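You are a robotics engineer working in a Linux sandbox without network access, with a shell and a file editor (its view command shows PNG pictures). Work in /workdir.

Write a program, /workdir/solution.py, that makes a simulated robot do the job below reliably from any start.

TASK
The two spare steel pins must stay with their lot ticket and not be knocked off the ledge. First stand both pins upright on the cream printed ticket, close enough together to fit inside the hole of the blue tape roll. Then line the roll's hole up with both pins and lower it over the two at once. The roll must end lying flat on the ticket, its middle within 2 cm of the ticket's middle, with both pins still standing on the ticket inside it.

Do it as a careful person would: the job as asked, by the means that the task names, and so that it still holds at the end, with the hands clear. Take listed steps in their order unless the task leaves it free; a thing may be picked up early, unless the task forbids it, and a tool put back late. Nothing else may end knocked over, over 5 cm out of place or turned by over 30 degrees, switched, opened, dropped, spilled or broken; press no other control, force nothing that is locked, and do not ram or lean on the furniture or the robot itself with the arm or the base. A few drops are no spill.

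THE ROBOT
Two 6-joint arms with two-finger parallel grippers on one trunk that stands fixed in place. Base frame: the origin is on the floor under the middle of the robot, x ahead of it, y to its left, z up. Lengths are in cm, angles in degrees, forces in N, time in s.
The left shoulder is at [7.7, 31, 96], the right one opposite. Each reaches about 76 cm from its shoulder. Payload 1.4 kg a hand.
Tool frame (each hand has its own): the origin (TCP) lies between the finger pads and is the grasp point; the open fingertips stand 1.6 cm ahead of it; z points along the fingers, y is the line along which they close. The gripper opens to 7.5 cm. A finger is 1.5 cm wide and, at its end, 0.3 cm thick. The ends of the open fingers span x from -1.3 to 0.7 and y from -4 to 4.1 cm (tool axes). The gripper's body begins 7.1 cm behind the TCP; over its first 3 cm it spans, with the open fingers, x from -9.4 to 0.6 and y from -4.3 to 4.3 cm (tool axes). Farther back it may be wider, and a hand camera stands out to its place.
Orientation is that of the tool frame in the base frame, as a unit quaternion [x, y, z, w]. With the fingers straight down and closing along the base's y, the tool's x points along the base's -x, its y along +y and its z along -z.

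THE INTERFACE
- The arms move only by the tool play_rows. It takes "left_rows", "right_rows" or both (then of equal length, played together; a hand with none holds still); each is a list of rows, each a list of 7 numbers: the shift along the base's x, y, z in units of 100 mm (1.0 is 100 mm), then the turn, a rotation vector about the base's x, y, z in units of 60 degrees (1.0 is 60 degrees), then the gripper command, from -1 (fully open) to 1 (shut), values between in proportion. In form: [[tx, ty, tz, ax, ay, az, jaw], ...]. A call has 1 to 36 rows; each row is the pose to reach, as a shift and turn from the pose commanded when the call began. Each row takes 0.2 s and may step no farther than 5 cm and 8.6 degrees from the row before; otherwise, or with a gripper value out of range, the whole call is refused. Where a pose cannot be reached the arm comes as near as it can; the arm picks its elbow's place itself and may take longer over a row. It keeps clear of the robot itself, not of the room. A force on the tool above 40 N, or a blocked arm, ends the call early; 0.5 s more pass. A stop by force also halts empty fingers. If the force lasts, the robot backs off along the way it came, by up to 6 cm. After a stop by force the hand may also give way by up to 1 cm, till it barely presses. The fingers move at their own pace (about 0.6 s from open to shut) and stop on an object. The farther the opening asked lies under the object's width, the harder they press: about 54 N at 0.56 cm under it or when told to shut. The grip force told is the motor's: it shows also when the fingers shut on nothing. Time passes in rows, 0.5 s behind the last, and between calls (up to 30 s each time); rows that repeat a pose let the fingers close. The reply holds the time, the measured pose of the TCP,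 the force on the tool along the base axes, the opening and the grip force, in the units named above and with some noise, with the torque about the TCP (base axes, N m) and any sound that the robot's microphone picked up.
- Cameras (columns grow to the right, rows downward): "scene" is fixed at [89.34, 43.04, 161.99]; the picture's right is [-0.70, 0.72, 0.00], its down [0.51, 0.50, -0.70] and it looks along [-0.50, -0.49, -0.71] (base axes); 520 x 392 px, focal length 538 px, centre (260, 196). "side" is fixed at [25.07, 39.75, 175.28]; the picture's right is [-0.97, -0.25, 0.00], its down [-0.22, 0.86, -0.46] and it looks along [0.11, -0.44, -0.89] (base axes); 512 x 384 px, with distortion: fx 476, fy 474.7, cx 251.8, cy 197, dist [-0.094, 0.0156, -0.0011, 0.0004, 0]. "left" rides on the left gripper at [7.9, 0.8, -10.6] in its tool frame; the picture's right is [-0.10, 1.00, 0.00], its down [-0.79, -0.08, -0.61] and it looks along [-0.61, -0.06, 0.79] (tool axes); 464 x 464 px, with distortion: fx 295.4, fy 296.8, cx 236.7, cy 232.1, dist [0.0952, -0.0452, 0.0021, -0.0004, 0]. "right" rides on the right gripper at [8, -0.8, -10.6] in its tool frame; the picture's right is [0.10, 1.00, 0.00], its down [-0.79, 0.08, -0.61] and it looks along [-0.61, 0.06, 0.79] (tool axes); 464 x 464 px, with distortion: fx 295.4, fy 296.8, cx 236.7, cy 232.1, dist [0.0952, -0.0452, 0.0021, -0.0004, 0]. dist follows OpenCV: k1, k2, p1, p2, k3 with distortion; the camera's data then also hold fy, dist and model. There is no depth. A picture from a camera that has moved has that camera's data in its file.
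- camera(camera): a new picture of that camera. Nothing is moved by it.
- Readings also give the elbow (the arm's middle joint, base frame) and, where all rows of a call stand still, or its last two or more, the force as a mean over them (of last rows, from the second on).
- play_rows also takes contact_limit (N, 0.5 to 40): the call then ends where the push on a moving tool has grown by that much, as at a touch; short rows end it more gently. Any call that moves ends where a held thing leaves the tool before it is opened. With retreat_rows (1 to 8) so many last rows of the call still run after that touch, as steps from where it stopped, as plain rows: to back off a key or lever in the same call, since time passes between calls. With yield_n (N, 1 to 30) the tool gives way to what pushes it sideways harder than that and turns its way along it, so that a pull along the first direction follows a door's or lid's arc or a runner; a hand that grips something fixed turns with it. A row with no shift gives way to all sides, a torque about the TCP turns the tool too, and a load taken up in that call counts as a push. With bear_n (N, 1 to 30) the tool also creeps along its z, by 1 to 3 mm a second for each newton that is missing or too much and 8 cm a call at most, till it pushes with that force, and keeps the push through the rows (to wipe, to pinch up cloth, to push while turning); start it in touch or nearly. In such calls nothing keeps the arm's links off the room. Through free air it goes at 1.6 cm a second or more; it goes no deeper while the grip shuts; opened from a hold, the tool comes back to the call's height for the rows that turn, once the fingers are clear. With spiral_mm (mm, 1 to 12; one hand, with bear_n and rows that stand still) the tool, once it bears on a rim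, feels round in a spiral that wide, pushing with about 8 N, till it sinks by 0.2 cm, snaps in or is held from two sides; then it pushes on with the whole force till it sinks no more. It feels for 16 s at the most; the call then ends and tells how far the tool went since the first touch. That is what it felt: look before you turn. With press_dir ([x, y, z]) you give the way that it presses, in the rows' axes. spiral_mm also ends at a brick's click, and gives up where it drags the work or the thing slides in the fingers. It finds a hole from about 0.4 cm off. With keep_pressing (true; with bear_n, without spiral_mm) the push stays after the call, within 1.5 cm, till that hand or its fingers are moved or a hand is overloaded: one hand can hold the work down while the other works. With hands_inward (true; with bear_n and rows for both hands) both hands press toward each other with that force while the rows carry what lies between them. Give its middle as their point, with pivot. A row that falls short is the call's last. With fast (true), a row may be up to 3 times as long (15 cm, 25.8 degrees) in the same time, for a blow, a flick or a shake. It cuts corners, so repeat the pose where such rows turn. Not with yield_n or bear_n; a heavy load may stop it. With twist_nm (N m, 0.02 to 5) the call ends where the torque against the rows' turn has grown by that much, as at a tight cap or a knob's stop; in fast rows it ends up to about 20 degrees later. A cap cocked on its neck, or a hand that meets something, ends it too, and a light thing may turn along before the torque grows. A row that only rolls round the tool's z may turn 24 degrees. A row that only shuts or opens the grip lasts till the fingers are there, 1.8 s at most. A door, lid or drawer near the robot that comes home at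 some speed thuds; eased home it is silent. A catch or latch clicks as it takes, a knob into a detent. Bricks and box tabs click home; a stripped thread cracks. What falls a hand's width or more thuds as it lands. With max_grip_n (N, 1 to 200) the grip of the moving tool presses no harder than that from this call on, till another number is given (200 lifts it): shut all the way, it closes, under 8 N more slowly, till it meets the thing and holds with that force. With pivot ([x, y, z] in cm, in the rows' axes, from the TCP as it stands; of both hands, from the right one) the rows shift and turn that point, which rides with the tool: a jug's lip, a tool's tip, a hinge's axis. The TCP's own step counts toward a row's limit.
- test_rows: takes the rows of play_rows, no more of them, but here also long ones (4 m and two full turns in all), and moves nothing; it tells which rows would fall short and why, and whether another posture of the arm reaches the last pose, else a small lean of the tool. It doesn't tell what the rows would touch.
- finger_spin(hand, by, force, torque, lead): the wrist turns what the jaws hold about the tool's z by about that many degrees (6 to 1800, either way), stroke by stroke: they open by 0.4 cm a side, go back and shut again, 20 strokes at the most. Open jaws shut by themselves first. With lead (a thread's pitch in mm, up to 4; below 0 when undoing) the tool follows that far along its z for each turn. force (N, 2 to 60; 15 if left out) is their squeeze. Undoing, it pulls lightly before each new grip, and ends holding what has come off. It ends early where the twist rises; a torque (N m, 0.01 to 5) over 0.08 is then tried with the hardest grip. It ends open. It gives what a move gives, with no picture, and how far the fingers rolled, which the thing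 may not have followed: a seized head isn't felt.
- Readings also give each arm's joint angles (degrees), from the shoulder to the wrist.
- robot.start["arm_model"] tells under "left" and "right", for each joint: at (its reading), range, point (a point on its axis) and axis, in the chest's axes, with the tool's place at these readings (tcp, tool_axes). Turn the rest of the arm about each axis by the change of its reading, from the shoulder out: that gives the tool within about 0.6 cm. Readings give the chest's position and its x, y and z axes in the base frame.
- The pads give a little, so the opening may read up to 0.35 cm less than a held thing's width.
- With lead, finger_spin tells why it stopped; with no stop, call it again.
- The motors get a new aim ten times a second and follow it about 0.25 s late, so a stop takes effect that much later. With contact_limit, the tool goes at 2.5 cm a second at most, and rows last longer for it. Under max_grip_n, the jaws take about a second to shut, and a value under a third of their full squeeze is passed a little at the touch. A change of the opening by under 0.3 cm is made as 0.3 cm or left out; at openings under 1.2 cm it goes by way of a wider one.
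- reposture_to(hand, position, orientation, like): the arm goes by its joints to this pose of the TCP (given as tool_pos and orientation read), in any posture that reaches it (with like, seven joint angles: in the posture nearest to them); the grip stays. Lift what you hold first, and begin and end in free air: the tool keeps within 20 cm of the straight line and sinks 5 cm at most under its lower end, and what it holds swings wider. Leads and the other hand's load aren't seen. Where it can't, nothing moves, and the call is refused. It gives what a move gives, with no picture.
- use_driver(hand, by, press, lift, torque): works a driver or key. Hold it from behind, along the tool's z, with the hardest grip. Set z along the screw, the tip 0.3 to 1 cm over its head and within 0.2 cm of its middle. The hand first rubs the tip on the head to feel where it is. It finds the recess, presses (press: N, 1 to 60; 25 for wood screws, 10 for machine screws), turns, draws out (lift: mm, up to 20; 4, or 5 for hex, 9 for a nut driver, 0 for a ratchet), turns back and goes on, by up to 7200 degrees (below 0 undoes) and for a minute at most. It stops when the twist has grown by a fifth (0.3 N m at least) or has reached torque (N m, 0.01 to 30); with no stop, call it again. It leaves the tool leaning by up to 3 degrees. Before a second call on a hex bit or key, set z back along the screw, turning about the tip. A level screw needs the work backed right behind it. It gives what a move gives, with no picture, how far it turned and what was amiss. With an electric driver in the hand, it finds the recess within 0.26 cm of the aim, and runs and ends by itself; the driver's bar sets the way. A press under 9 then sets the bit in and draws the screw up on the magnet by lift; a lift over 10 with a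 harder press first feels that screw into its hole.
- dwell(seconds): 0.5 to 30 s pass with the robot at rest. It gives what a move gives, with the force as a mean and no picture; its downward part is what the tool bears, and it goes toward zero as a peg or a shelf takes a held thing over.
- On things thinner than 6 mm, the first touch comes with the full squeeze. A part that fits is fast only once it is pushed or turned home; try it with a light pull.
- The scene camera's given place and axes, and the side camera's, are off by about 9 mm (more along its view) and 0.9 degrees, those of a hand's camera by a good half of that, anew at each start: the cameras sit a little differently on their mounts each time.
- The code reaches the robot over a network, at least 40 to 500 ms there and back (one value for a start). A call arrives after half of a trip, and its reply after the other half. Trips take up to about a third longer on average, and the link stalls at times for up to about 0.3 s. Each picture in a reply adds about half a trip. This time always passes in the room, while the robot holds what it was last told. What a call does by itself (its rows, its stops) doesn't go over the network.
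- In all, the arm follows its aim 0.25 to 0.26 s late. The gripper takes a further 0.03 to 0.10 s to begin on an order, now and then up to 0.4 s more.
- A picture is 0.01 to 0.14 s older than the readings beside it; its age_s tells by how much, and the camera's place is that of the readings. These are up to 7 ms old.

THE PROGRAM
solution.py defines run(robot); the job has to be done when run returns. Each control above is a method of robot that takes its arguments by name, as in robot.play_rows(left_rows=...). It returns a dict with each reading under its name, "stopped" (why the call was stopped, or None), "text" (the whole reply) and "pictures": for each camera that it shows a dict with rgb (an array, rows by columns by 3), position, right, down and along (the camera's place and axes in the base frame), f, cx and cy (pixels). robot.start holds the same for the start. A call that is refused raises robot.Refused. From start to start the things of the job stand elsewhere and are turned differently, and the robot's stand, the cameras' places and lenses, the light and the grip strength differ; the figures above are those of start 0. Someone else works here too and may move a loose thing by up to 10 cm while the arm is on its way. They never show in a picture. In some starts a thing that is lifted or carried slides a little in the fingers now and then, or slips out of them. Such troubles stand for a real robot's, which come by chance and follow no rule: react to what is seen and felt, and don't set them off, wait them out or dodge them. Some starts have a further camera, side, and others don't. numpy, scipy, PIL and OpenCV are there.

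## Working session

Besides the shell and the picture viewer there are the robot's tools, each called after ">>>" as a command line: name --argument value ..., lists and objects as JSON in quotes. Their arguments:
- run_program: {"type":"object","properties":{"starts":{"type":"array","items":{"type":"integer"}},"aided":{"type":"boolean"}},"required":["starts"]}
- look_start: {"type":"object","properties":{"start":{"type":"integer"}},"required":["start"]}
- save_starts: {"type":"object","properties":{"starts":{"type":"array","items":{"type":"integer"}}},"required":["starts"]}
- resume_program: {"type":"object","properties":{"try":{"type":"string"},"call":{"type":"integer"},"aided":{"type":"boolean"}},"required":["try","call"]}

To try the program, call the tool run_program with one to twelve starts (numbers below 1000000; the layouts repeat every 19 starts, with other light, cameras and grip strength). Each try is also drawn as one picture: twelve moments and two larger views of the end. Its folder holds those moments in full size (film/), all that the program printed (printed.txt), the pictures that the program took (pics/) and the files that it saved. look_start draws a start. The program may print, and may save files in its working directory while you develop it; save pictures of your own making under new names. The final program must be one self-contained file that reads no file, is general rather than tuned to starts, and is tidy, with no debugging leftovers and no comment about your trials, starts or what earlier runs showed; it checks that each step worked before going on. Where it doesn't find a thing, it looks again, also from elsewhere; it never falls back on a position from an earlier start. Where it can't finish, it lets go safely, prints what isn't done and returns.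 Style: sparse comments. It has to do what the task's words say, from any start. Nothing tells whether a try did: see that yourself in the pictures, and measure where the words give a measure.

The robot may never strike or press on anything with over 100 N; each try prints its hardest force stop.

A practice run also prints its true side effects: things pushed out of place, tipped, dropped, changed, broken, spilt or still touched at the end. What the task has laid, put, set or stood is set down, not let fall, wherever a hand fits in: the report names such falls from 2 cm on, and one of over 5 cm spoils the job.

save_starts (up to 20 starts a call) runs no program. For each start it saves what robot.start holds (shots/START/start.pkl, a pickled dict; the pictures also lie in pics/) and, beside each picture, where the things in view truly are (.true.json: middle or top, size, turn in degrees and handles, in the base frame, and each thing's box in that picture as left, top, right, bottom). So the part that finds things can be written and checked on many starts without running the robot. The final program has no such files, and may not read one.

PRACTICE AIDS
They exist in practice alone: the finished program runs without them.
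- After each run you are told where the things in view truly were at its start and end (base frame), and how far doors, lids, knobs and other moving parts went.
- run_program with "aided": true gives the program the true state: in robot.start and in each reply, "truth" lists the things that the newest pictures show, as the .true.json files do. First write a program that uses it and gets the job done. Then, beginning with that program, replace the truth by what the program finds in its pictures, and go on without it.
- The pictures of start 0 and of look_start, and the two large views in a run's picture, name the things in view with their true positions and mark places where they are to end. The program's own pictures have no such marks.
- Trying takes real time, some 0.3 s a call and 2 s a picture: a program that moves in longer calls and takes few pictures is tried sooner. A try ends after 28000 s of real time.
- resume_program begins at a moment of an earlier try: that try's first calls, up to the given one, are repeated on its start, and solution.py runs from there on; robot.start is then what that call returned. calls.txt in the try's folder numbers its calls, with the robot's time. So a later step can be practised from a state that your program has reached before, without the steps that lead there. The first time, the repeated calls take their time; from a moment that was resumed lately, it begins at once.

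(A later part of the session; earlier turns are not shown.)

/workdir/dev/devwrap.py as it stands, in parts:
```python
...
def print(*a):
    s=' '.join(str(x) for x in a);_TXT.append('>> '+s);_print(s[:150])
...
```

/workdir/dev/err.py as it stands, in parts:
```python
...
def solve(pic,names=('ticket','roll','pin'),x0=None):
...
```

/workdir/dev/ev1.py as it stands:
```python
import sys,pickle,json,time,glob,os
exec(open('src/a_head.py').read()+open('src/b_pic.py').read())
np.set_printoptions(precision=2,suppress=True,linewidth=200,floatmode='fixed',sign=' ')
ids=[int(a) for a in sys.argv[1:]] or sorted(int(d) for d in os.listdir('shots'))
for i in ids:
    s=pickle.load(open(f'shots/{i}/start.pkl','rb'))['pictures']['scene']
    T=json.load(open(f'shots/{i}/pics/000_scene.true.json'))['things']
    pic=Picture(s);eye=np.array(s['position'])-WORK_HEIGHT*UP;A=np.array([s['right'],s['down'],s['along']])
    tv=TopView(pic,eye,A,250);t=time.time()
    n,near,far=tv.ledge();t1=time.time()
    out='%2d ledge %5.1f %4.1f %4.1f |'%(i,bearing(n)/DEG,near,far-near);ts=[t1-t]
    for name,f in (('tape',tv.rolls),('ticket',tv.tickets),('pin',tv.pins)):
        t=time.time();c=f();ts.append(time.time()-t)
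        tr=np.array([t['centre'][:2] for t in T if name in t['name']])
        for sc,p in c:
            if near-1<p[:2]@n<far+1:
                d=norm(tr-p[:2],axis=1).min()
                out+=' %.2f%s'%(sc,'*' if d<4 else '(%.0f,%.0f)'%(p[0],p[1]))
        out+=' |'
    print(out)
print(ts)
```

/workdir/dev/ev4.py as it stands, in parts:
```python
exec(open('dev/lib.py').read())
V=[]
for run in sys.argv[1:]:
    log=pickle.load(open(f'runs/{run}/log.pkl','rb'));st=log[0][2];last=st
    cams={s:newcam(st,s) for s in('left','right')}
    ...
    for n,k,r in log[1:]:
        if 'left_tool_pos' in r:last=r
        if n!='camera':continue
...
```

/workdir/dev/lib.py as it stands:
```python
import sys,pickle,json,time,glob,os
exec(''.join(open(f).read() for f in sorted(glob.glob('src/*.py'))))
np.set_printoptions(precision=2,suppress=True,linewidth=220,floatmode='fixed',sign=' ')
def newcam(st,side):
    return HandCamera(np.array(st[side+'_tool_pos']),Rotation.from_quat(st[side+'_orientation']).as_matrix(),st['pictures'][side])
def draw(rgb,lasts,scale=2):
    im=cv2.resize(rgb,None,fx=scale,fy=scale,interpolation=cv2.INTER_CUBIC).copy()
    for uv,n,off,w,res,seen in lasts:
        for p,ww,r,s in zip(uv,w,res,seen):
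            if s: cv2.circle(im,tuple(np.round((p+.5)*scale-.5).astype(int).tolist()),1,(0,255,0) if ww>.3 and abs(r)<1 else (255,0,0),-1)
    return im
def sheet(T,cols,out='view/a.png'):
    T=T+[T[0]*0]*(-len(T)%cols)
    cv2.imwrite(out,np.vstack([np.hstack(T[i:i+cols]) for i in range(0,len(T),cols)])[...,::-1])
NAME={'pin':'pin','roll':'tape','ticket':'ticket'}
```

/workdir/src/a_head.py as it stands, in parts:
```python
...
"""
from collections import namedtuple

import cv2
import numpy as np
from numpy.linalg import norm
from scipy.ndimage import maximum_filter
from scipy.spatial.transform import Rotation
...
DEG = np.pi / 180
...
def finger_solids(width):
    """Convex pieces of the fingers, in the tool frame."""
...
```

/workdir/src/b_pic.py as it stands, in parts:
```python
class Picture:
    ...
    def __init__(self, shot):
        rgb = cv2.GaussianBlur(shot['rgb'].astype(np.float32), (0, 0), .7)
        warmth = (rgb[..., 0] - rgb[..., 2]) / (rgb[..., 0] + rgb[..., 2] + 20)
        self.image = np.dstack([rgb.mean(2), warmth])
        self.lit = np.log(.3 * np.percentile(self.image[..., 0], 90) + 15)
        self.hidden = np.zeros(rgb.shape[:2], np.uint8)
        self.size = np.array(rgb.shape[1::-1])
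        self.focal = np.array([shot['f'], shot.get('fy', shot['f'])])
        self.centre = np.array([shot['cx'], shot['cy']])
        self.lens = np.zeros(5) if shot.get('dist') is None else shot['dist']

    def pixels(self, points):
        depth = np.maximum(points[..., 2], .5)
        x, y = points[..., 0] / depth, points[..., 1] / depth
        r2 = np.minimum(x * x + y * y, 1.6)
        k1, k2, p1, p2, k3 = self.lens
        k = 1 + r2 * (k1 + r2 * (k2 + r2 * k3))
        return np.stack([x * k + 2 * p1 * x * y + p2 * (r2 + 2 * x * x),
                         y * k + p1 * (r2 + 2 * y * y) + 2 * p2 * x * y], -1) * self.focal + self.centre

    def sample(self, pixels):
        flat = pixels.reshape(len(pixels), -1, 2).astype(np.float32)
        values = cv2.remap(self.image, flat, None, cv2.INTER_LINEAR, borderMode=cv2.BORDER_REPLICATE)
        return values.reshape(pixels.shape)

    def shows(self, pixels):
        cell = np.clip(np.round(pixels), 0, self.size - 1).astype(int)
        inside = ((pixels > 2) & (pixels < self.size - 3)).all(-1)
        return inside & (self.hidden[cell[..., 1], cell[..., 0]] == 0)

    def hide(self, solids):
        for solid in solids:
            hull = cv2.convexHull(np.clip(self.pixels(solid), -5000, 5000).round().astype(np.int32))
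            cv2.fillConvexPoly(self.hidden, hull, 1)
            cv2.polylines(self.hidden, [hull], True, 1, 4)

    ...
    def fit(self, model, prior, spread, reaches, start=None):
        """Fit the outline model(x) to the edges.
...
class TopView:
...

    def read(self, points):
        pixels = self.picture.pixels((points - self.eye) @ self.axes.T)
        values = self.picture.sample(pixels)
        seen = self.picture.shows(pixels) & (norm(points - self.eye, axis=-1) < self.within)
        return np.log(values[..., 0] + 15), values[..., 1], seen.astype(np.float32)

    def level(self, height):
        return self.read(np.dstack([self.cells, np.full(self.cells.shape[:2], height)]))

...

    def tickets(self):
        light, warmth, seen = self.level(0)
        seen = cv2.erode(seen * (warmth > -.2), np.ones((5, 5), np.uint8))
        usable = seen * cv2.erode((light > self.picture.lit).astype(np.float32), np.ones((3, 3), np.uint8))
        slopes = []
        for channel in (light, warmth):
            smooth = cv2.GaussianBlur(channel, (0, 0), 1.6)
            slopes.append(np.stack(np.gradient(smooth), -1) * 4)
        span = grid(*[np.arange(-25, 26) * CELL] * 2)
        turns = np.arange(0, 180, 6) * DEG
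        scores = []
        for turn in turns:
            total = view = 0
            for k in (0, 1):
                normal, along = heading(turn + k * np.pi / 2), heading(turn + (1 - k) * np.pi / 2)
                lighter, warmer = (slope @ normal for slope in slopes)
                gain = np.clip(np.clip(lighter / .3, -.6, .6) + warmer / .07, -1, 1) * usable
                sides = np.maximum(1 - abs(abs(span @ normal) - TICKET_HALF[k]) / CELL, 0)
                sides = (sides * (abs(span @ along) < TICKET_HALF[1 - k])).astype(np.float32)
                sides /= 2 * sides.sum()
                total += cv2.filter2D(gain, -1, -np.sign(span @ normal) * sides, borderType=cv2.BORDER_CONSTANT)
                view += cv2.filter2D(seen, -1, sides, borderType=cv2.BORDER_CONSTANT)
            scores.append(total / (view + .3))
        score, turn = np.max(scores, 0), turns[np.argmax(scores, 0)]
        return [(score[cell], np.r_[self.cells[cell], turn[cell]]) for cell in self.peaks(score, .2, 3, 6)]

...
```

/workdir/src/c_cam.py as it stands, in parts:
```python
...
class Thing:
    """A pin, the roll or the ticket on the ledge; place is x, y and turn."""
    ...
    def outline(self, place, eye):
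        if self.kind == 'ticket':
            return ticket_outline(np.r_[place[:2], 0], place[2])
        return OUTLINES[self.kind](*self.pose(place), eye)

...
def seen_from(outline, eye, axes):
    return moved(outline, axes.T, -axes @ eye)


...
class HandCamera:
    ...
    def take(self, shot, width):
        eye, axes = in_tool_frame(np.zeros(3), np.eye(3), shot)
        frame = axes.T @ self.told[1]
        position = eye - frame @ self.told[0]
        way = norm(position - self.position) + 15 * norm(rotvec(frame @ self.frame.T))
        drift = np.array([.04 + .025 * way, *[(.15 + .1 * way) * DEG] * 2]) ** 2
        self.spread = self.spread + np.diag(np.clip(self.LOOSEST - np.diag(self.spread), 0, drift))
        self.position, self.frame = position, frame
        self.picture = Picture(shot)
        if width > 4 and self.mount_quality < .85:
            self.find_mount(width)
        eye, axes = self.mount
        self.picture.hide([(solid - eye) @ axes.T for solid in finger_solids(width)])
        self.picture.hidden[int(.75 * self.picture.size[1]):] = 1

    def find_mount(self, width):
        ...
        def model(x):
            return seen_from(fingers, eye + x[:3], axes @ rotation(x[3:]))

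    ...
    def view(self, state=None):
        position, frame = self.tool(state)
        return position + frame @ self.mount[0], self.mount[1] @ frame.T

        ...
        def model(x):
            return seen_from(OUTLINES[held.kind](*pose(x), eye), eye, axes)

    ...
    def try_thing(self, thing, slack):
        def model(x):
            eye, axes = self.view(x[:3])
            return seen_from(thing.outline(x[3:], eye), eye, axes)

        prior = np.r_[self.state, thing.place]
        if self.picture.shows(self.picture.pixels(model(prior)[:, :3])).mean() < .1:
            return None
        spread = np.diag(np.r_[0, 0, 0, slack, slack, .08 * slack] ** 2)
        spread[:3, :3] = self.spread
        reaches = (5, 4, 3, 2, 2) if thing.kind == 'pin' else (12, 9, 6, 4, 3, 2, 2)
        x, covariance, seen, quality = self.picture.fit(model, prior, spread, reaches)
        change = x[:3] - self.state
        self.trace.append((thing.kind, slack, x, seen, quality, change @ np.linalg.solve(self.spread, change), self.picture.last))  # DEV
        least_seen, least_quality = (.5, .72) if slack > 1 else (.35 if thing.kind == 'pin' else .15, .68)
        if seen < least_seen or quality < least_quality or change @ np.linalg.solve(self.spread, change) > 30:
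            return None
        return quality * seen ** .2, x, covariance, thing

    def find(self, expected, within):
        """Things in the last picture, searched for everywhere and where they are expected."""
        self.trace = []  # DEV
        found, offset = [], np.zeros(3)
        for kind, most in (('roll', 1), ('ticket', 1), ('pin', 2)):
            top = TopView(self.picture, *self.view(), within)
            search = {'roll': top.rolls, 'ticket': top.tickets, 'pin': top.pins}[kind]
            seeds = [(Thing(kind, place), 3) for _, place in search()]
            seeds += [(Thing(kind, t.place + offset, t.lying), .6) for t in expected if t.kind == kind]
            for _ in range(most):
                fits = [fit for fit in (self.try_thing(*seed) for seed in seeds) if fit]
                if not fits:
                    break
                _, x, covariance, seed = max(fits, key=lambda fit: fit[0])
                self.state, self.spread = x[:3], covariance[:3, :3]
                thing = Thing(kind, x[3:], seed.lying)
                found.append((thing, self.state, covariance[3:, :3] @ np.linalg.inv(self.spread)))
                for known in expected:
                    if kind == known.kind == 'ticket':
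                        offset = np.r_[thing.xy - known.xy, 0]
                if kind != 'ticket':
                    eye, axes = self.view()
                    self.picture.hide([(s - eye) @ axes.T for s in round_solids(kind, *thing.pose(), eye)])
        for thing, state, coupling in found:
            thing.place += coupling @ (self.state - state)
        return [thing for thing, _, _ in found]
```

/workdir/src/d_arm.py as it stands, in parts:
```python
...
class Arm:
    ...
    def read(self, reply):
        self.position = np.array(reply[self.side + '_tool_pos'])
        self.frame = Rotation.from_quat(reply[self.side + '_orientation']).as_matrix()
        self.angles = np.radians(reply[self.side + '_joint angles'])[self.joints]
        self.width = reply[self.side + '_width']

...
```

>>> run_program --starts '[0,2,3,4,5,6]'

```text
start 0: the program ran to its end; ended at 244 s after 124 calls; force stops 0; side effects: none; picture: runs/009_start0/film.png
truly, at the start (base frame, cm): spare jack pin middle [43.1, 14.2, 77.7], turned 0.0 degrees; lot ticket middle [48.2, 2.7, 75.5], turned 26.0 degrees; spare jack pin middle [45.5, -11.9, 77.7], turned 63.0 degrees; masking tape middle [60.9, -18.9, 76.7], turned 70.0 degrees
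truly, at the end (base frame, cm): spare jack pin middle [49.4, 3.5, 77.8], turned -8.0 degrees; lot ticket middle [48.2, 2.7, 75.5], turned 26.0 degrees; spare jack pin middle [46.7, 1.7, 77.8], turned 77.0 degrees; masking tape middle [47.9, 2.5, 76.8], turned 97.0 degrees
pin [43.05 14.22] by left tilt 22 side 0 take -23/4.4 put -31/4.4 spot None
pin [ 45.53 -11.55] by right tilt 22 side 0 take 25/4.4 put 39/4.4 spot None
roll [ 61.18 -18.65] by right tilt 28 side 1 take 12/4.6 put 38/3.6 spot None
Done.
cpu 36

start 2: the program ran to its end; ended at 200 s after 125 calls; force stops 0; side effects: none; picture: runs/009_start2/film.png
truly, at the start (base frame, cm): spare jack pin middle [50.8, 10.9, 77.7], turned -91.0 degrees; lot ticket middle [58.1, -4.1, 75.5], turned 53.0 degrees; spare jack pin middle [46.5, -19.3, 77.7], turned -131.0 degrees; masking tape middle [40.2, -29.5, 76.7], turned 93.0 degrees
truly, at the end (base frame, cm): spare jack pin middle [59.3, -3.5, 77.8], turned -108.0 degrees; lot ticket middle [58.1, -4.1, 75.5], turned 53.0 degrees; spare jack pin middle [56.6, -4.8, 77.8], turned -126.0 degrees; masking tape middle [57.7, -4.1, 76.8], turned 117.0 degrees
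pin [50.30 11.43] by right tilt 33 side 0 take 43/4.4 put 27/4.4 spot None
pin [ 46.67 -19.17] by right tilt 28 side 0 take 15/4.4 put 26/4.4 spot None
roll [ 40.39 -29.56] by right tilt 28 side 1 take 1/4.6 put 26/3.6 spot None
Done.
cpu 41

start 3: the program ran to its end; ended at 2441 s after 1012 calls; force stops 0; side effects: none; picture: runs/009_start3/film.png
truly, at the start (base frame, cm): spare jack pin middle [37.1, 11.9, 77.7], turned 93.0 degrees; lot ticket middle [53.9, 1.7, 75.5], turned -34.0 degrees; spare jack pin middle [37.5, -17.8, 77.7], turned -180.0 degrees; masking tape middle [57.1, -24.6, 76.7], turned 123.0 degrees
truly, at the end (base frame, cm): spare jack pin middle [37.1, 11.9, 77.7], turned 93.0 degrees; lot ticket middle [53.9, 1.7, 75.5], turned -34.0 degrees; spare jack pin middle [37.5, -17.8, 77.7], turned -180.0 degrees; masking tape middle [57.1, -24.6, 76.7], turned 123.0 degrees
Setback: not found: pin
Setback: not found: pin
Setback: not found: pin
Setback: not found: pin
Setback: not found: pin
Setback: not found: pin
Setback: not found: pin
Setback: not found: pin
Setback: not found: pin
Setback: not found: pin
Setback: not found: pin
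Setback: not found: pin
Setback: not found: pin
Setback: not found: pin
Setback: not found: pin
Setback: not found: pin
Setback: not found: pin
Setback: not found: pin
Setback: not found: pin
Setback: not found: pin
Setback: not found: pin
Setback: not found: pin
Setback: not found: pin
Setback: not found: pin
Not done: not found: pin
cpu 400

start 4: the program ran to its end; ended at 247 s after 139 calls; force stops 0; side effects: none; picture: runs/009_start4/film.png
truly, at the start (base frame, cm): spare jack pin middle [41.5, 5.3, 77.7], turned -169.0 degrees; lot ticket middle [53.5, 10.9, 75.5], turned 20.0 degrees; spare jack pin middle [38.0, -16.6, 77.7], turned 112.0 degrees; masking tape middle [56.2, -10.3, 76.7], turned -80.0 degrees
truly, at the end (base frame, cm): spare jack pin middle [54.8, 10.4, 77.8], turned -156.0 degrees; lot ticket middle [53.5, 10.9, 75.5], turned 20.0 degrees; spare jack pin middle [51.8, 11.7, 77.8], turned 146.0 degrees; masking tape middle [53.2, 11.2, 76.8], turned -67.0 degrees
pin [41.13  4.53] by left tilt 22 side 0 take -36/4.4 put -23/4.4 spot None
pin [ 37.25 -17.79] by left tilt 28 side 0 take -57/4.4 put -23/4.4 spot None
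roll [ 56.41 -10.75] by right tilt 22 side 1 take 36/4.6 put 33/4.6 spot [45.  -4.5]
roll [44.26 -4.58] by left tilt 22 side 1 take -42/4.6 put -23/3.0 spot None
Done.
cpu 46

start 5: the program ran to its end; ended at 2442 s after 1066 calls; force stops 0; side effects: none; picture: runs/009_start5/film.png
truly, at the start (base frame, cm): spare jack pin middle [37.8, 11.7, 77.7], turned -114.0 degrees; lot ticket middle [57.5, 9.8, 75.5], turned 71.0 degrees; spare jack pin middle [38.9, -13.9, 77.7], turned -110.0 degrees; masking tape middle [51.2, -27.0, 76.7], turned -147.0 degrees
truly, at the end (base frame, cm): spare jack pin middle [37.8, 11.7, 77.7], turned -114.0 degrees; lot ticket middle [57.5, 9.8, 75.5], turned 71.0 degrees; spare jack pin middle [38.9, -13.9, 77.7], turned -110.0 degrees; masking tape middle [51.2, -27.0, 76.7], turned -147.0 degrees
Setback: not found: ticket
Setback: not found: ticket
Setback: not found: ticket
Setback: not found: ticket
Setback: not found: ticket
Setback: not found: ticket
Setback: not found: ticket
Setback: not found: ticket
Setback: not found: ticket
Setback: not found: ticket
Setback: not found: ticket
Setback: not found: ticket
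Setback: not found: ticket
Setback: not found: ticket
Setback: not found: ticket
Setback: not found: ticket
Setback: not found: ticket
Setback: not found: ticket
Setback: not found: ticket
Setback: not found: ticket
Setback: not found: ticket
Setback: not found: ticket
Setback: not found: ticket
Setback: not found: ticket
Not done: not found: ticket
cpu 446

start 6: the program ran to its end; ended at 511 s after 201 calls; force stops 0; side effects: none; picture: runs/009_start6/film.png
truly, at the start (base frame, cm): spare jack pin middle [48.9, 27.4, 77.7], turned 23.0 degrees; lot ticket middle [52.5, 13.5, 75.5], turned -141.0 degrees; spare jack pin middle [40.4, -8.9, 77.7], turned 89.0 degrees; masking tape middle [51.2, -13.3, 76.7], turned -119.0 degrees
truly, at the end (base frame, cm): spare jack pin middle [53.8, 13.0, 77.8], turned 8.0 degrees; lot ticket middle [52.5, 13.5, 75.5], turned -141.0 degrees; spare jack pin middle [51.0, 14.2, 77.8], turned 120.0 degrees; masking tape middle [51.2, -13.3, 76.7], turned -119.0 degrees
pin [49.53 27.05] by left tilt 22 side 0 take -4/4.4 put -20/4.4 spot None
Setback: the pin is not where it was
pin [49.05 27.13] by left tilt 22 side 0 take -4/4.4 put -20/4.4 spot None
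pin [ 39.73 -11.02] by left tilt 22 side 0 take -51/4.4 put -20/4.4 spot None
Not done: both pins inside the roll; the roll lying on the middle of the ticket
cpu 86
```

```bash
cd /workdir && for s in 3 5; do grep -v '^     call' runs/009_start$s/trace.txt | cut -c1-200 | head -9; done;  grep -v '^     call' runs/009_start6/trace.txt | cut -c1-200 | sed -n '1,10p;26,36p'
cat > dev/show.py <<'E'
exec(open('dev/lib.py').read())
run=sys.argv[1];ids=[int(a) for a in sys.argv[2:]]
log=pickle.load(open(f'runs/{run}/log.pkl','rb'));C=[r for n,k,r in log if n=='camera']
T=[]
for i in ids:
    r=C[i];rgb=list(r['pictures'].values())[0]['rgb']
    im=cv2.resize(draw(rgb,r.get('fits',[]),1)[:350],(464,350));cv2.putText(im,'%d %s'%(i,r.get('tag','')),(5,20),0,.5,(255,0,0),1);T.append(im)
sheet(T,min(4,len(T)))
E
cat > dev/redo.py <<'E'
exec(open('dev/lib.py').read())
# redo.py RUN ids: free detection on logged pictures
run=sys.argv[1];ids=[int(a) for a in sys.argv[2:]]
log=pickle.load(open(f'runs/{run}/log.pkl','rb'));st=log[0][2];last=st;i=-1;T=[]
for n,k,r in log[1:]:
    if 'left_tool_pos' in r:last=r
    if n!='camera':continue
    i+=1
    if i not in ids: continue
    side=k['camera'];cam=newcam(st,side);cam.take(st['pictures'][side],7.49);cam.take(r['pictures'][side],last[side+'_width'])
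    F=cam.find([],36);print(i,side,np.r_[cam.state[0],cam.state[1:]/DEG],[f.kind for f in F])
    for k,sl,x,seen,q,m,_ in cam.trace: print('   ',k,x[3:5],'seen %.2f q %.2f m %.1f'%(seen,q,m))
    im=draw(r['pictures'][side]['rgb'],[t[-1] for t in cam.trace if t[4]>.3],2)[:700];T.append(im)
sheet(T,min(2,len(T)))
E
python - <<'E'
exec(open('/workdir/dev/lib.py').read())
T=[]
for run,ids in (('009_start3',(1,2,3,4)),('009_start5',(1,2,3,4)),('009_start6',(4,5,6,7))):
    C=[r for n,k,r in pickle.load(open(f'runs/{run}/log.pkl','rb')) if n=='camera']
    for i in ids:
        r=C[i];im=cv2.resize(draw(list(r['pictures'].values())[0]['rgb'],r.get('fits',[]),1)[:350],(464,350));cv2.putText(im,'%s %d %s'%(run,i,r.get('tag','')),(5,20),0,.5,(255,0,0),1);T.append(im)
sheet(T,4)
E
```

```text
#1 l search/look_at   tcp[50.02  3.85 11.37] st[75.17 -5.42 -2.13] t[54.30  2.03]q1.00/1.00 r[ 56.71 -24.21]q0.95/0.88
#2 l search/look_at   tcp[42.72 10.77 15.08] st[75.90 -5.52 -2.27] t[53.73  2.07]q1.00/1.00 r[ 55.99 -24.39]q0.94/0.33
#3 r search/look_at   tcp[ 43.09 -10.80  16.14] st[75.42 -1.79  1.23] t[54.20  1.11]q1.00/0.76 r[ 56.28 -25.11]q1.00/0.68
#4 l search/look_at   tcp[42.19 28.02 15.98] st[75.85 -4.49 -3.70] t[52.15  1.34]q1.00/0.50
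#5 r search/look_at   tcp[ 43.34 -27.86  16.04] st[75.41 -0.60  0.64] r[ 57.45 -25.16]q1.00/1.00 p[ 38.20 -17.34]q0.83/1.00
#6 l search/look_at   tcp[48.38  1.04 16.40] st[75.36 -6.23 -1.80] t[54.46  2.08]q1.00/0.88 r[ 57.00 -24.28]q0.98/0.58
#7 l search/look_at   tcp[51.83 18.43 16.10] st[75.36 -6.23 -1.80]
#8 r search/look_at   tcp[ 53.11 -21.23  15.95] st[75.53 -1.68  0.68] t[54.87  1.57]q1.00/0.75 r[ 56.92 -24.58]q0.99/0.89
#9 l search/look_at   tcp[51.83 35.91 15.88] st[75.36 -6.23 -1.80]
#1 l search/look_at   tcp[51.84 10.39 11.16] st[75.50  0.00  0.00]
#2 r search/look_at   tcp[ 47.62 -28.01  11.24] st[75.35 -0.46  2.02] r[ 51.43 -26.98]q0.92/1.00
#3 r search/look_at   tcp[ 35.02 -15.74  10.86] st[75.45 -1.34  1.33] r[ 51.06 -26.87]q0.97/0.68 p[ 39.13 -13.38]q0.86/1.00
#4 l search/look_at   tcp[34.27 11.52 10.54] st[75.77  2.48  1.97] p[37.62 10.77]q0.90/1.00
#5 l search/look_at   tcp[40.66 11.13 15.85] st[75.96  2.08  2.97] r[ 52.97 -26.87]q0.98/0.30 p[37.63 10.78]q0.84/1.00
#6 r search/look_at   tcp[ 40.90 -11.14  15.87] st[75.50 -1.57  0.96] r[ 50.94 -26.69]q0.93/0.53 p[ 38.96 -13.24]q0.85/1.00 p[38.58 12.45]q0.90/1.00
#7 l search/look_at   tcp[40.61 28.14 16.05] st[75.85  1.03  3.55] p[38.61 11.73]q0.84/0.77
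#8 r search/look_at   tcp[ 40.56 -28.06  16.12] st[75.42 -0.48  1.58] r[ 51.52 -27.21]q0.95/1.00 p[ 39.56 -13.74]q0.88/1.00
#9 l search/look_at   tcp[48.08  0.94 16.09] st[75.85  1.03  3.55]
#1 l search/look_at   tcp[51.35 14.64 10.65] st[75.88  3.07  3.61] t[52.67 12.61]q0.99/1.00
#2 r search/look_at   tcp[ 49.70 -13.15  11.03] st[75.52 -2.42  2.95] t[52.85 13.81]q0.80/0.41 r[ 51.28 -12.66]q0.99/1.00
#3 r search/look_at   tcp[38.82 -9.06 10.62] st[75.71 -2.74  2.40] t[53.15 14.49]q0.74/0.43 r[ 51.10 -12.42]q0.98/0.79 p[40.31 -7.89]q0.86/1.00
#4 l search/look_at   tcp[47.97 28.10 11.32] st[75.66  0.36  2.45] t[53.04 12.98]q0.72/0.65 p[49.53 27.05]q0.90/1.00
>> pin [49.53 27.05] by left tilt 22 side 0 take -4/4.4 put -20/4.4 spot None
#5 l transfer/pick    tcp[49.00 27.05  6.88] st[75.66  0.36  2.45]
>> Setback: the pin is not where it was
#6 l transfer/look_at tcp[47.55 27.19 10.99] st[75.87  1.26  4.31] t[52.52 13.40]q0.99/0.59 p[49.05 27.13]q0.87/1.00
>> pin [49.05 27.13] by left tilt 22 side 0 take -4/4.4 put -20/4.4 spot None
#7 l transfer/pick    tcp[48.28 27.08  6.55] st[76.28  0.25  3.85] t[53.06 13.29]q0.87/0.66 p[49.25 27.22]q0.93/1.00
#22 l transfer/pick    tcp[ 39.24 -10.42   4.78] st[76.75  4.82  2.15] held[ 39.50 -10.72   1.38] lean0.4 q0.93 r[ 50.63 -15.50]q0.96/0.63
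#23 l transfer/carry   tcp[42.12 -1.81  4.86] st[76.60  4.01  2.65] held[42.37 -2.05  1.51] lean0.9 q0.95 r[ 50.90 -15.03]q0.93/0.42
#24 l transfer/carry   tcp[44.66  6.62  4.77] st[76.50  2.96  3.61] held[44.91  6.40  1.38] lean1.9 q0.93 t[52.39 12.16]q0.94/0.76 r[ 51.12 -14.57]q0.95/0.99 p[53.62 11.71]q0.90/1.00
#25 l transfer/carry   tcp[47.29 12.63  4.74] st[76.49  2.22  3.83] held[47.63 12.49  1.37] lean0.7 q0.89 t[52.53 12.58]q0.88/0.87 r[ 51.22 -14.22]q0.98/0.39 p[53.81 12.07]q0.87/0.40
#26 l transfer/carry   tcp[50.76 13.24  5.20] st[76.44  2.63  3.95] held[51.15 13.14  1.79] lean0.4 q0.88 t[52.54 12.70]q0.93/0.90
#27 l transfer/hover   tcp[50.65 13.44  4.08] st[76.42  2.59  4.00] held[51.03 13.32  0.68] lean0.3 q0.78 t[52.58 12.67]q0.98/0.89
#28 l check_ticket/look_at tcp[50.55 12.43 11.35] st[76.12  2.77  3.97] t[52.55 12.68]q1.00/1.00 p[53.77 12.18]q0.80/0.95 p[51.00 13.36]q0.88/1.00
#29 l transfer/look_at tcp[46.09 -9.30 10.39] st[76.84  4.53  2.57] r[ 50.57 -15.32]q0.98/1.00
#30 r transfer/look_at tcp[ 48.79 -15.99  11.10] st[75.58 -2.07  2.97] t[52.15 13.08]q0.74/0.38 r[ 51.34 -12.76]q0.99/0.97
#31 l transfer/look_at tcp[46.17 -7.75 11.05] st[76.83  4.43  2.60] r[ 50.59 -15.23]q0.98/1.00
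#32 r transfer/look_at tcp[ 48.72 -15.87  11.04] st[75.59 -1.99  3.04] t[52.19 13.16]q0.81/0.37 r[ 51.37 -12.76]q0.99/0.98
```

View /workdir/view/a.png

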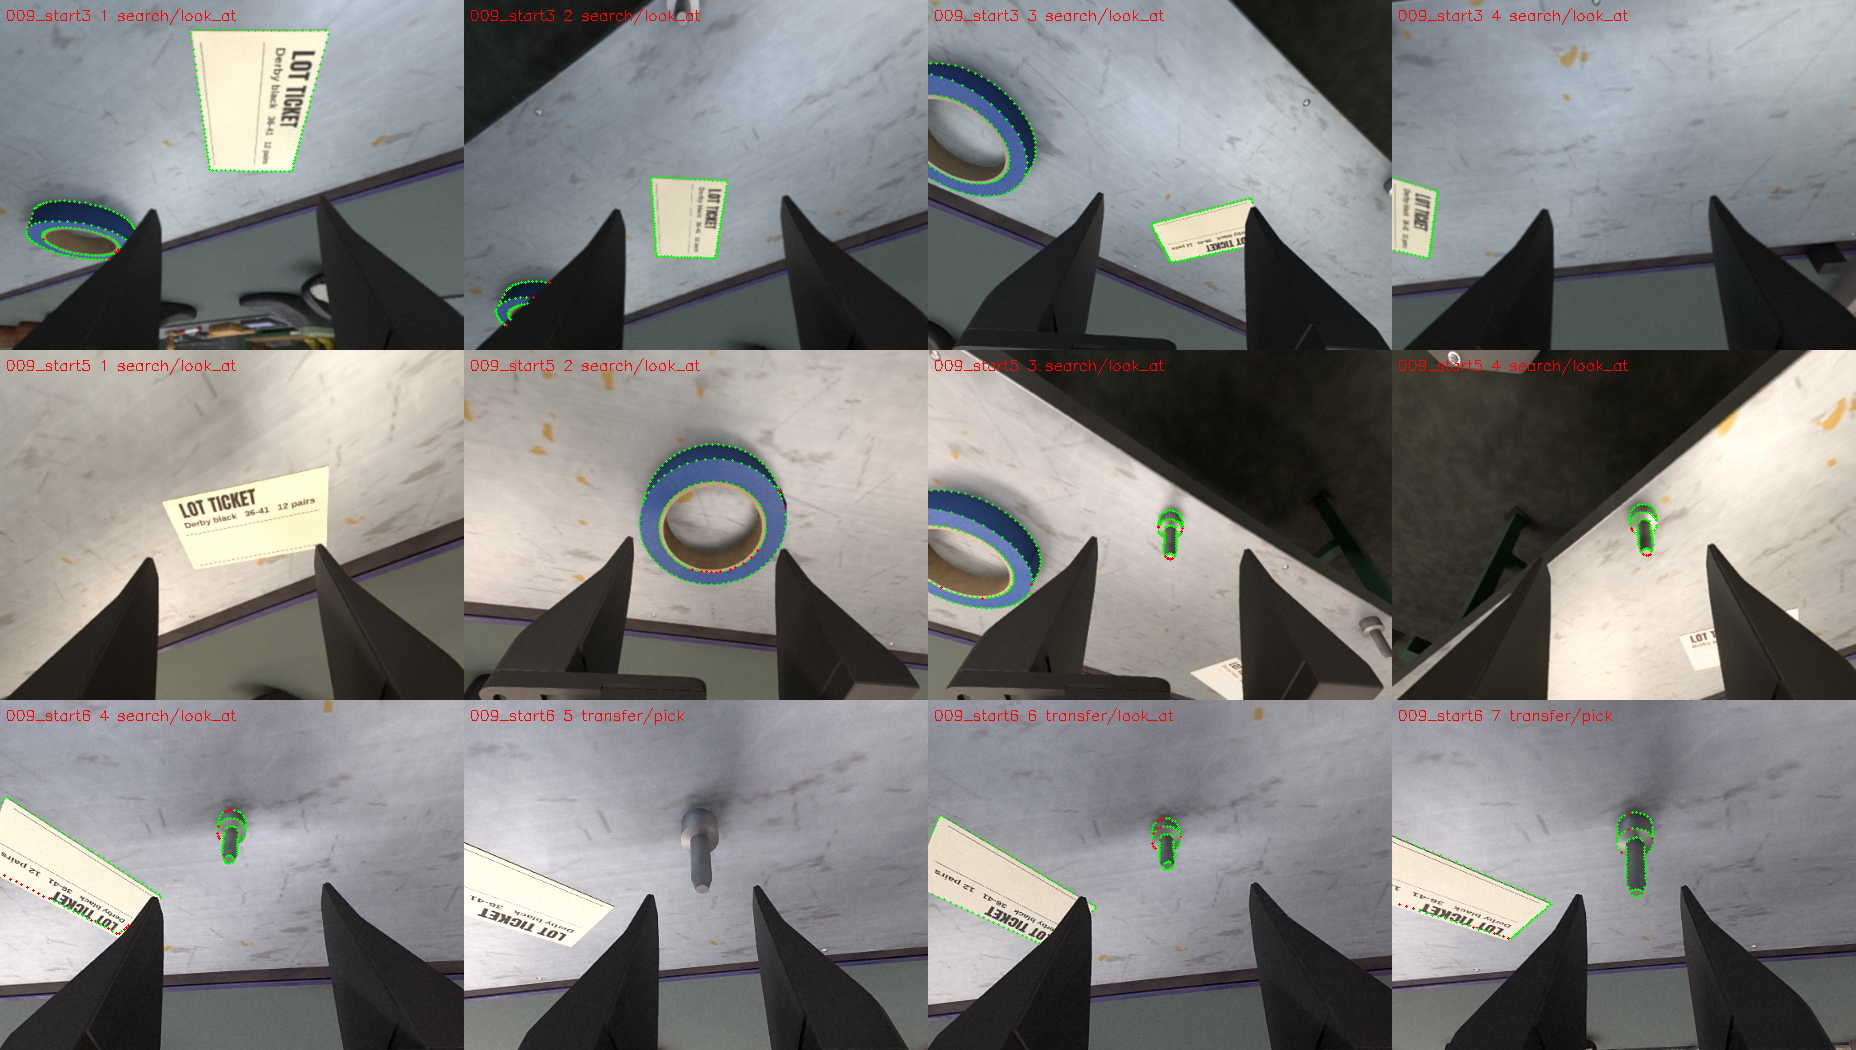

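```bash
cd /workdir && cat > dev/ed.py <<'E'
def sub(f,a,b):
    f='/workdir/src/'+f+'.py'; s=open(f).read(); assert s.count(a)==1,(f,s.count(a),a); open(f,'w').write(s.replace(a,b))
def between(f,a,b,new):
    f='/workdir/src/'+f+'.py'; s=open(f).read(); assert s.count(a)==1,(f,s.count(a),a); i=s.index(a); j=s.index(b,i) if b else len(s); open(f,'w').write(s[:i]+new+s[j:])
E
python - <<'E'
exec(open('dev/ed.py').read())
sub('a_head','from collections import namedtuple\n','from collections import namedtuple\nfrom copy import copy\n')
between('b_pic',"        rgb = cv2.GaussianBlur(shot","        self.hidden = np.zeros","""        self.rgb = rgb = cv2.GaussianBlur(shot['rgb'].astype(np.float32), (0, 0), .7)
        warmth = (rgb[..., 0] - rgb[..., 2]) / (rgb[..., 0] + rgb[..., 2] + 20)
        self.image = np.dstack([rgb.mean(2), warmth])
        self.lit = np.log(.3 * np.percentile(self.image[..., 0], 90) + 15)
""")
sub('b_pic',"    def pixels(self, points):","""    def without_print(self):
        \"\"\"The picture with thin dark marks wiped out, and creaminess in place of warmth.\"\"\"
        rgb = cv2.morphologyEx(self.rgb, cv2.MORPH_CLOSE, np.ones((11, 11), np.uint8))
        yellow, blue, light = rgb[..., :2].mean(2), rgb[..., 2], rgb.mean(2)
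        plain = copy(self)
        plain.image = np.dstack([light, 2 * (yellow - blue) / (yellow + blue + 20) + .3 * np.log(light + 15)])
        return plain

    def pixels(self, points):""")
between('b_pic',"    def tickets(self):","        span = grid","""    def tickets(self):
        light, warmth, seen = self.level(0)
        seen = cv2.erode(seen * (warmth > -.25), np.ones((5, 5), np.uint8))
        usable = seen * cv2.erode((light > self.picture.lit).astype(np.float32), np.ones((5, 5), np.uint8))
        cream = self.level(0, self.picture.without_print())[1]
        slope = np.stack(np.gradient(cv2.GaussianBlur(cream, (0, 0), 1.6)), -1)
""")
sub('b_pic',"""                lighter, warmer = (slope @ normal for slope in slopes)
                gain = np.clip(np.clip(lighter / .3, -.6, .6) + warmer / .07, -1, 1) * usable
""","""                gain = np.tanh(slope @ normal / .018) * usable
""")
sub('b_pic',"""    def read(self, points):
        pixels = self.picture.pixels((points - self.eye) @ self.axes.T)
        values = self.picture.sample(pixels)
""","""    def read(self, points, picture=None):
        pixels = self.picture.pixels((points - self.eye) @ self.axes.T)
        values = (picture or self.picture).sample(pixels)
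""")
sub('b_pic',"""    def level(self, height):
        return self.read(np.dstack([self.cells, np.full(self.cells.shape[:2], height)]))""","""    def level(self, height, picture=None):
        return self.read(np.dstack([self.cells, np.full(self.cells.shape[:2], height)]), picture)""")
sub('c_cam',"""        self.picture.hidden[int(.75 * self.picture.size[1]):] = 1
""","""        self.picture.hidden[int(.7 * self.picture.size[1]):] = 1
        self.plain = self.picture.without_print()
""")
between('c_cam',"        prior = np.r_[self.state, thing.place]","    def find(self","""        picture = self.plain if thing.kind == 'ticket' else self.picture
        prior = np.r_[self.state, thing.place]
        if picture.shows(picture.pixels(model(prior)[:, :3])).mean() < .1:
            return None
        reaches = (6, 4, 3, 2, 2) if thing.kind == 'pin' else (12, 9, 6, 4, 3, 2, 2)
        least_seen = .5 if slack > 1 else .35 if thing.kind == 'pin' else .15
        best = None
        for trust, least_quality in ((self.spread, .7), (np.diag(self.LOOSEST), .8)):
            spread = block_diag(trust, np.diag(np.array([1, 1, .08]) * slack) ** 2)
            x, covariance, seen, quality = picture.fit(model, prior, spread, reaches)
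            change = x[:3] - self.state
            self.trace.append((thing.kind, slack, x, seen, quality, change @ np.linalg.solve(trust, change), picture.last))  # DEV
            if seen > least_seen and quality > least_quality and change @ np.linalg.solve(trust, change) < 25:
                best = quality * seen ** .2, x, covariance, thing
            if not .4 < quality < .8 or seen < .6:
                break
        return best

""")
sub('a_head','from scipy.ndimage','from scipy.linalg import block_diag\nfrom scipy.ndimage')
E
python dev/ev1.py | cut -d'|' -f1,3
cat > dev/ev5.py <<'E'
exec(open('dev/lib.py').read())
# free detection on pictures of runs where nothing has moved yet, and on start pictures
def report(name,cam,T):
    F=cam.find([],40);s=''
    eye,A=cam.view();hid=cam.picture.hidden.copy()
    for t in T:
        k=[k for k in NAME if NAME[k] in t['name']]
        if not k: continue
        k=k[0];c=np.array(t['centre'][:2]);th=Thing(k,[*c,np.radians(t['yaw'])])
        cam.picture.hidden[:]=0;e,a=cam.mount;cam.picture.hide([(so-e)@a.T for so in finger_solids(7.49)]);cam.picture.hidden[324:]=1
        vis=cam.picture.shows(cam.picture.pixels(seen_from(th.outline(th.place,eye),eye,A)[:,:3])).mean()
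        got=[f for f in F if f.kind==k and norm(f.xy-c)<4]
        tr=[r for r in cam.trace if r[0]==k and norm(r[2][3:5]-c)<4];q=max([r[4] for r in tr]+[0])
        if vis>.75 and norm(np.r_[c,0]-eye)<36:
            Q[k].append(q)
            if not got: s+=' MISS %s vis%.2f q%.2f'%(k,vis,q)
        for f in got:
            if k=='ticket' and abs((f.place[2]-th.place[2]+np.pi/2)%np.pi-np.pi/2)>.2: s+=' TURN'
    for f in F:
        if min(norm(np.array(t['centre'][:2])-f.xy) for t in T if NAME[f.kind] in t['name'])>4.5: s+=' FALSE %s %s'%(f.kind,f.xy)
    for r in cam.trace:
        if r[3]>.5 and min(norm(np.array(t['centre'][:2])-r[2][3:5]) for t in T if NAME[r[0]] in t['name'])>4.5: B[r[0]].append(r[4])
    if s: print(name,s)
Q={k:[] for k in NAME};B={k:[0] for k in NAME}
for i in range(20):
    st=pickle.load(open(f'shots/{i}/start.pkl','rb'));T=json.load(open(f'shots/{i}/pics/000_scene.true.json'))['things']
    for side in ('left','right'):
        cam=newcam(st,side);cam.take(st['pictures'][side],7.49);report('shot %d %s'%(i,side),cam,T)
for run,n in (('009_start3',16),('009_start5',19),('009_start6',8),('009_start4',5),('009_start2',5),('009_start0',5)):
    log=pickle.load(open(f'runs/{run}/log.pkl','rb'));st=log[0][2];last=st;i=-1
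    T=json.load(open(f'shots/{run[9:]}/pics/000_scene.true.json'))['things']
    for nn,k,r in log[1:]:
        if 'left_tool_pos' in r:last=r
        if nn!='camera':continue
        i+=1;side=k['camera']
        if side=='scene' or i>n or last[side+'_width']<4: continue
        cam=newcam(st,side);cam.take(st['pictures'][side],7.49);cam.take(r['pictures'][side],last[side+'_width']);report('%s %d'%(run,i),cam,T)
for k in Q: print(k,len(Q[k]),np.percentile(Q[k],[0,5,20,50]),'false',np.sort(B[k])[-4:])
E
python dev/ev5.py
```

```text
 0 ledge   0.0 39.6 30.0 | 0.69* 
 1 ledge  -0.5 33.0 30.9 | 0.73* 0.33(58,-10) 0.32(58,27) 
 2 ledge   1.0 37.8 29.1 | 0.76* 
 3 ledge   1.0 36.9 29.7 | 0.77* 0.37(61,-1) 
 4 ledge   0.5 35.7 30.0 | 0.74* 0.28(43,-50) 0.28(60,-18) 
 5 ledge   0.0 33.6 30.3 | 0.77* 0.33(60,-27) 0.28(40,-22) 
 6 ledge  -1.0 36.3 30.0 | 0.73* 
 7 ledge   0.0 28.5 30.3 | 0.74* 
 8 ledge  -1.0 28.5 31.2 | 0.76(48,9) 
 9 ledge  -1.0 30.9 29.7 | 0.70* 0.32(56,-20) 0.29(35,-28) 
10 ledge   0.0 40.2 29.7 | 0.73* 0.36(47,-42) 
11 ledge   0.0 35.7 29.7 | 0.74* 0.45(43,-36) 
12 ledge   1.0 38.7 29.1 | 0.70* 
13 ledge  -0.5 42.9 29.4 | 0.76* 0.31(49,14) 0.27(50,-41) 
14 ledge   1.0 36.0 29.7 | 0.72* 0.36(43,-30) 
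15 ledge   0.0 35.4 30.6 | 0.76* 
16 ledge   0.0 36.6 30.3 | 0.73* 
17 ledge   0.0 35.1 30.0 | 0.75* 0.36(62,-12) 0.35(63,-16) 
18 ledge   1.0 30.9 29.4 | 0.77* 0.35(56,-15) 0.27(38,-44) 
19 ledge  -0.5 38.1 30.9 | 0.76* 0.30(69,-20) 
[0.05911707878112793, 0.040621042251586914, 0.760967493057251, 0.37463951110839844]
shot 3 right  MISS pin vis1.00 q0.20
shot 10 right  MISS pin vis1.00 q0.00
009_start3 13  MISS pin vis1.00 q0.00
009_start5 5  MISS ticket vis0.84 q0.00
009_start6 5  MISS pin vis1.00 q0.31
009_start4 4  MISS pin vis0.87 q0.00
pin 44 [ 0.00  0.03  0.82  0.86] false [ 0.52  0.54  0.56  0.57]
roll 13 [ 0.77  0.84  0.91  0.96] false [ 0.00  0.25]
ticket 16 [ 0.00  0.74  0.99  1.00] false [ 0.74  0.74  0.75  0.75]
```

```bash
cd /workdir && cat > dev/tmp.py <<'E'
exec(open('dev/lib.py').read())
def get(name):
    a,b=name.split()
    if b in('left','right'):
        st=pickle.load(open(f'shots/{a}/start.pkl','rb'));cam=newcam(st,b);cam.take(st['pictures'][b],7.49);return cam,st['pictures'][b]['rgb']
    log=pickle.load(open(f'runs/{a}/log.pkl','rb'));st=log[0][2];last=st;i=-1
    for nn,k,r in log[1:]:
        if 'left_tool_pos' in r:last=r
        if nn=='camera':
            i+=1;side=k['camera']
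            if i==int(b):
                cam=newcam(st,side);cam.take(st['pictures'][side],7.49);cam.take(r['pictures'][side],last[side+'_width']);return cam,r['pictures'][side]['rgb']
T=[]
for n in sys.argv[1:]:
    cam,rgb=get(n);F=cam.find([],40);print(n,np.r_[cam.state[0],cam.state[1:]/DEG],[f.kind for f in F])
    for k,sl,x,seen,q,m,_ in cam.trace:
        if q>.15: print('   ',k,x[3:5],'seen %.2f q %.2f m %.1f'%(seen,q,m))
    T.append(draw(rgb,[t[-1] for t in cam.trace if t[4]>.15],1.4)[:470])
sheet(T,3)
E
python dev/tmp.py "3 right" "10 right" "009_start3 13" "009_start5 5" "009_start6 5" "009_start4 4"
```

```text
3 right [ 75.50   0.00   0.00] []
    roll [ 56.79 -24.92] seen 0.47 q 0.99 m 0.3
    ticket [ 42.53 -10.15] seen 1.00 q 0.20 m 0.0
    ticket [ 39.14 -29.92] seen 1.00 q 0.21 m 10.3
    pin [ 49.92 -30.06] seen 1.00 q 0.17 m 0.0
    pin [ 38.96 -17.78] seen 1.00 q 0.20 m 0.1
10 right [74.60 -2.03  1.87] ['roll']
    roll [ 61.55 -15.51] seen 0.80 q 0.98 m 1.4
    ticket [47.33 -4.39] seen 0.82 q 0.25 m 0.0
    ticket [ 46.31 -33.71] seen 0.87 q 0.25 m 0.0
    ticket [ 47.14 -10.01] seen 0.80 q 0.26 m 0.0
009_start3 13 [75.90 -4.27 -4.02] ['ticket']
    ticket [ 53.08   1.85] seen 1.00 q 1.00 m 3.9
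    ticket [39.71 -1.30] seen 0.51 q 0.43 m 0.4
    ticket [ 59.20  25.71] seen 0.67 q 0.50 m 0.4
    ticket [ 59.20  25.71] seen 0.67 q 0.50 m 0.4
    pin [ 51.64   5.82] seen 1.00 q 0.57 m 0.0
    pin [ 52.71   4.05] seen 1.00 q 0.54 m 2.0
009_start5 5 [ 75.92   2.12   2.50] ['pin']
    ticket [ 43.63 -10.67] seen 0.71 q 0.29 m 0.2
    pin [ 56.01   8.40] seen 1.00 q 0.29 m 0.2
    pin [ 37.75  10.79] seen 1.00 q 0.83 m 1.3
    pin [ 55.98   5.42] seen 1.00 q 0.31 m 0.1
    pin [ 61.45  21.82] seen 1.00 q 0.16 m 0.2
    pin [ 66.47  19.00] seen 1.00 q 0.16 m 0.4
009_start6 5 [ 75.98   1.16   4.41] ['ticket']
    ticket [ 53.06  12.93] seen 0.62 q 0.97 m 2.5
    ticket [ 66.31  20.46] seen 0.65 q 0.26 m 0.2
    pin [ 54.68  12.79] seen 1.00 q 0.24 m 1.2
    pin [ 57.77  13.32] seen 1.00 q 0.19 m 0.5
    pin [ 68.14  27.26] seen 1.00 q 0.22 m 0.2
    pin [ 48.29  27.48] seen 1.00 q 0.31 m 0.6
    pin [ 68.25  25.97] seen 1.00 q 0.21 m 0.3
    pin [ 66.72   4.56] seen 0.85 q 0.17 m 0.0
009_start4 4 [ 75.97   2.39   1.14] ['roll', 'ticket', 'pin']
    roll [ 56.24 -11.69] seen 0.62 q 0.91 m 1.1
    roll [63.46 -5.06] seen 0.51 q 0.25 m 1.6
    ticket [ 53.29   9.90] seen 0.78 q 0.99 m 6.4
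    ticket [ 62.37   7.42] seen 0.75 q 0.61 m 0.6
    ticket [ 61.61   7.84] seen 0.74 q 0.62 m 0.3
    ticket [44.11 -3.81] seen 0.91 q 0.21 m 0.0
    pin [ 41.18   4.47] seen 1.00 q 0.87 m 0.2
    pin [ 64.59   4.21] seen 1.00 q 0.22 m 0.0
    pin [ 48.65  10.24] seen 1.00 q 0.20 m 0.0
    pin [ 65.74  10.00] seen 0.87 q 0.16 m 0.0
    pin [ 51.61  11.37] seen 1.00 q 0.25 m 0.0
    pin [ 64.52   4.22] seen 1.00 q 0.22 m 0.0
    pin [ 48.69  10.25] seen 1.00 q 0.21 m 0.0
    pin [ 65.78   9.95] seen 0.88 q 0.15 m 0.0
    pin [ 51.64  11.37] seen 1.00 q 0.25 m 0.0
```

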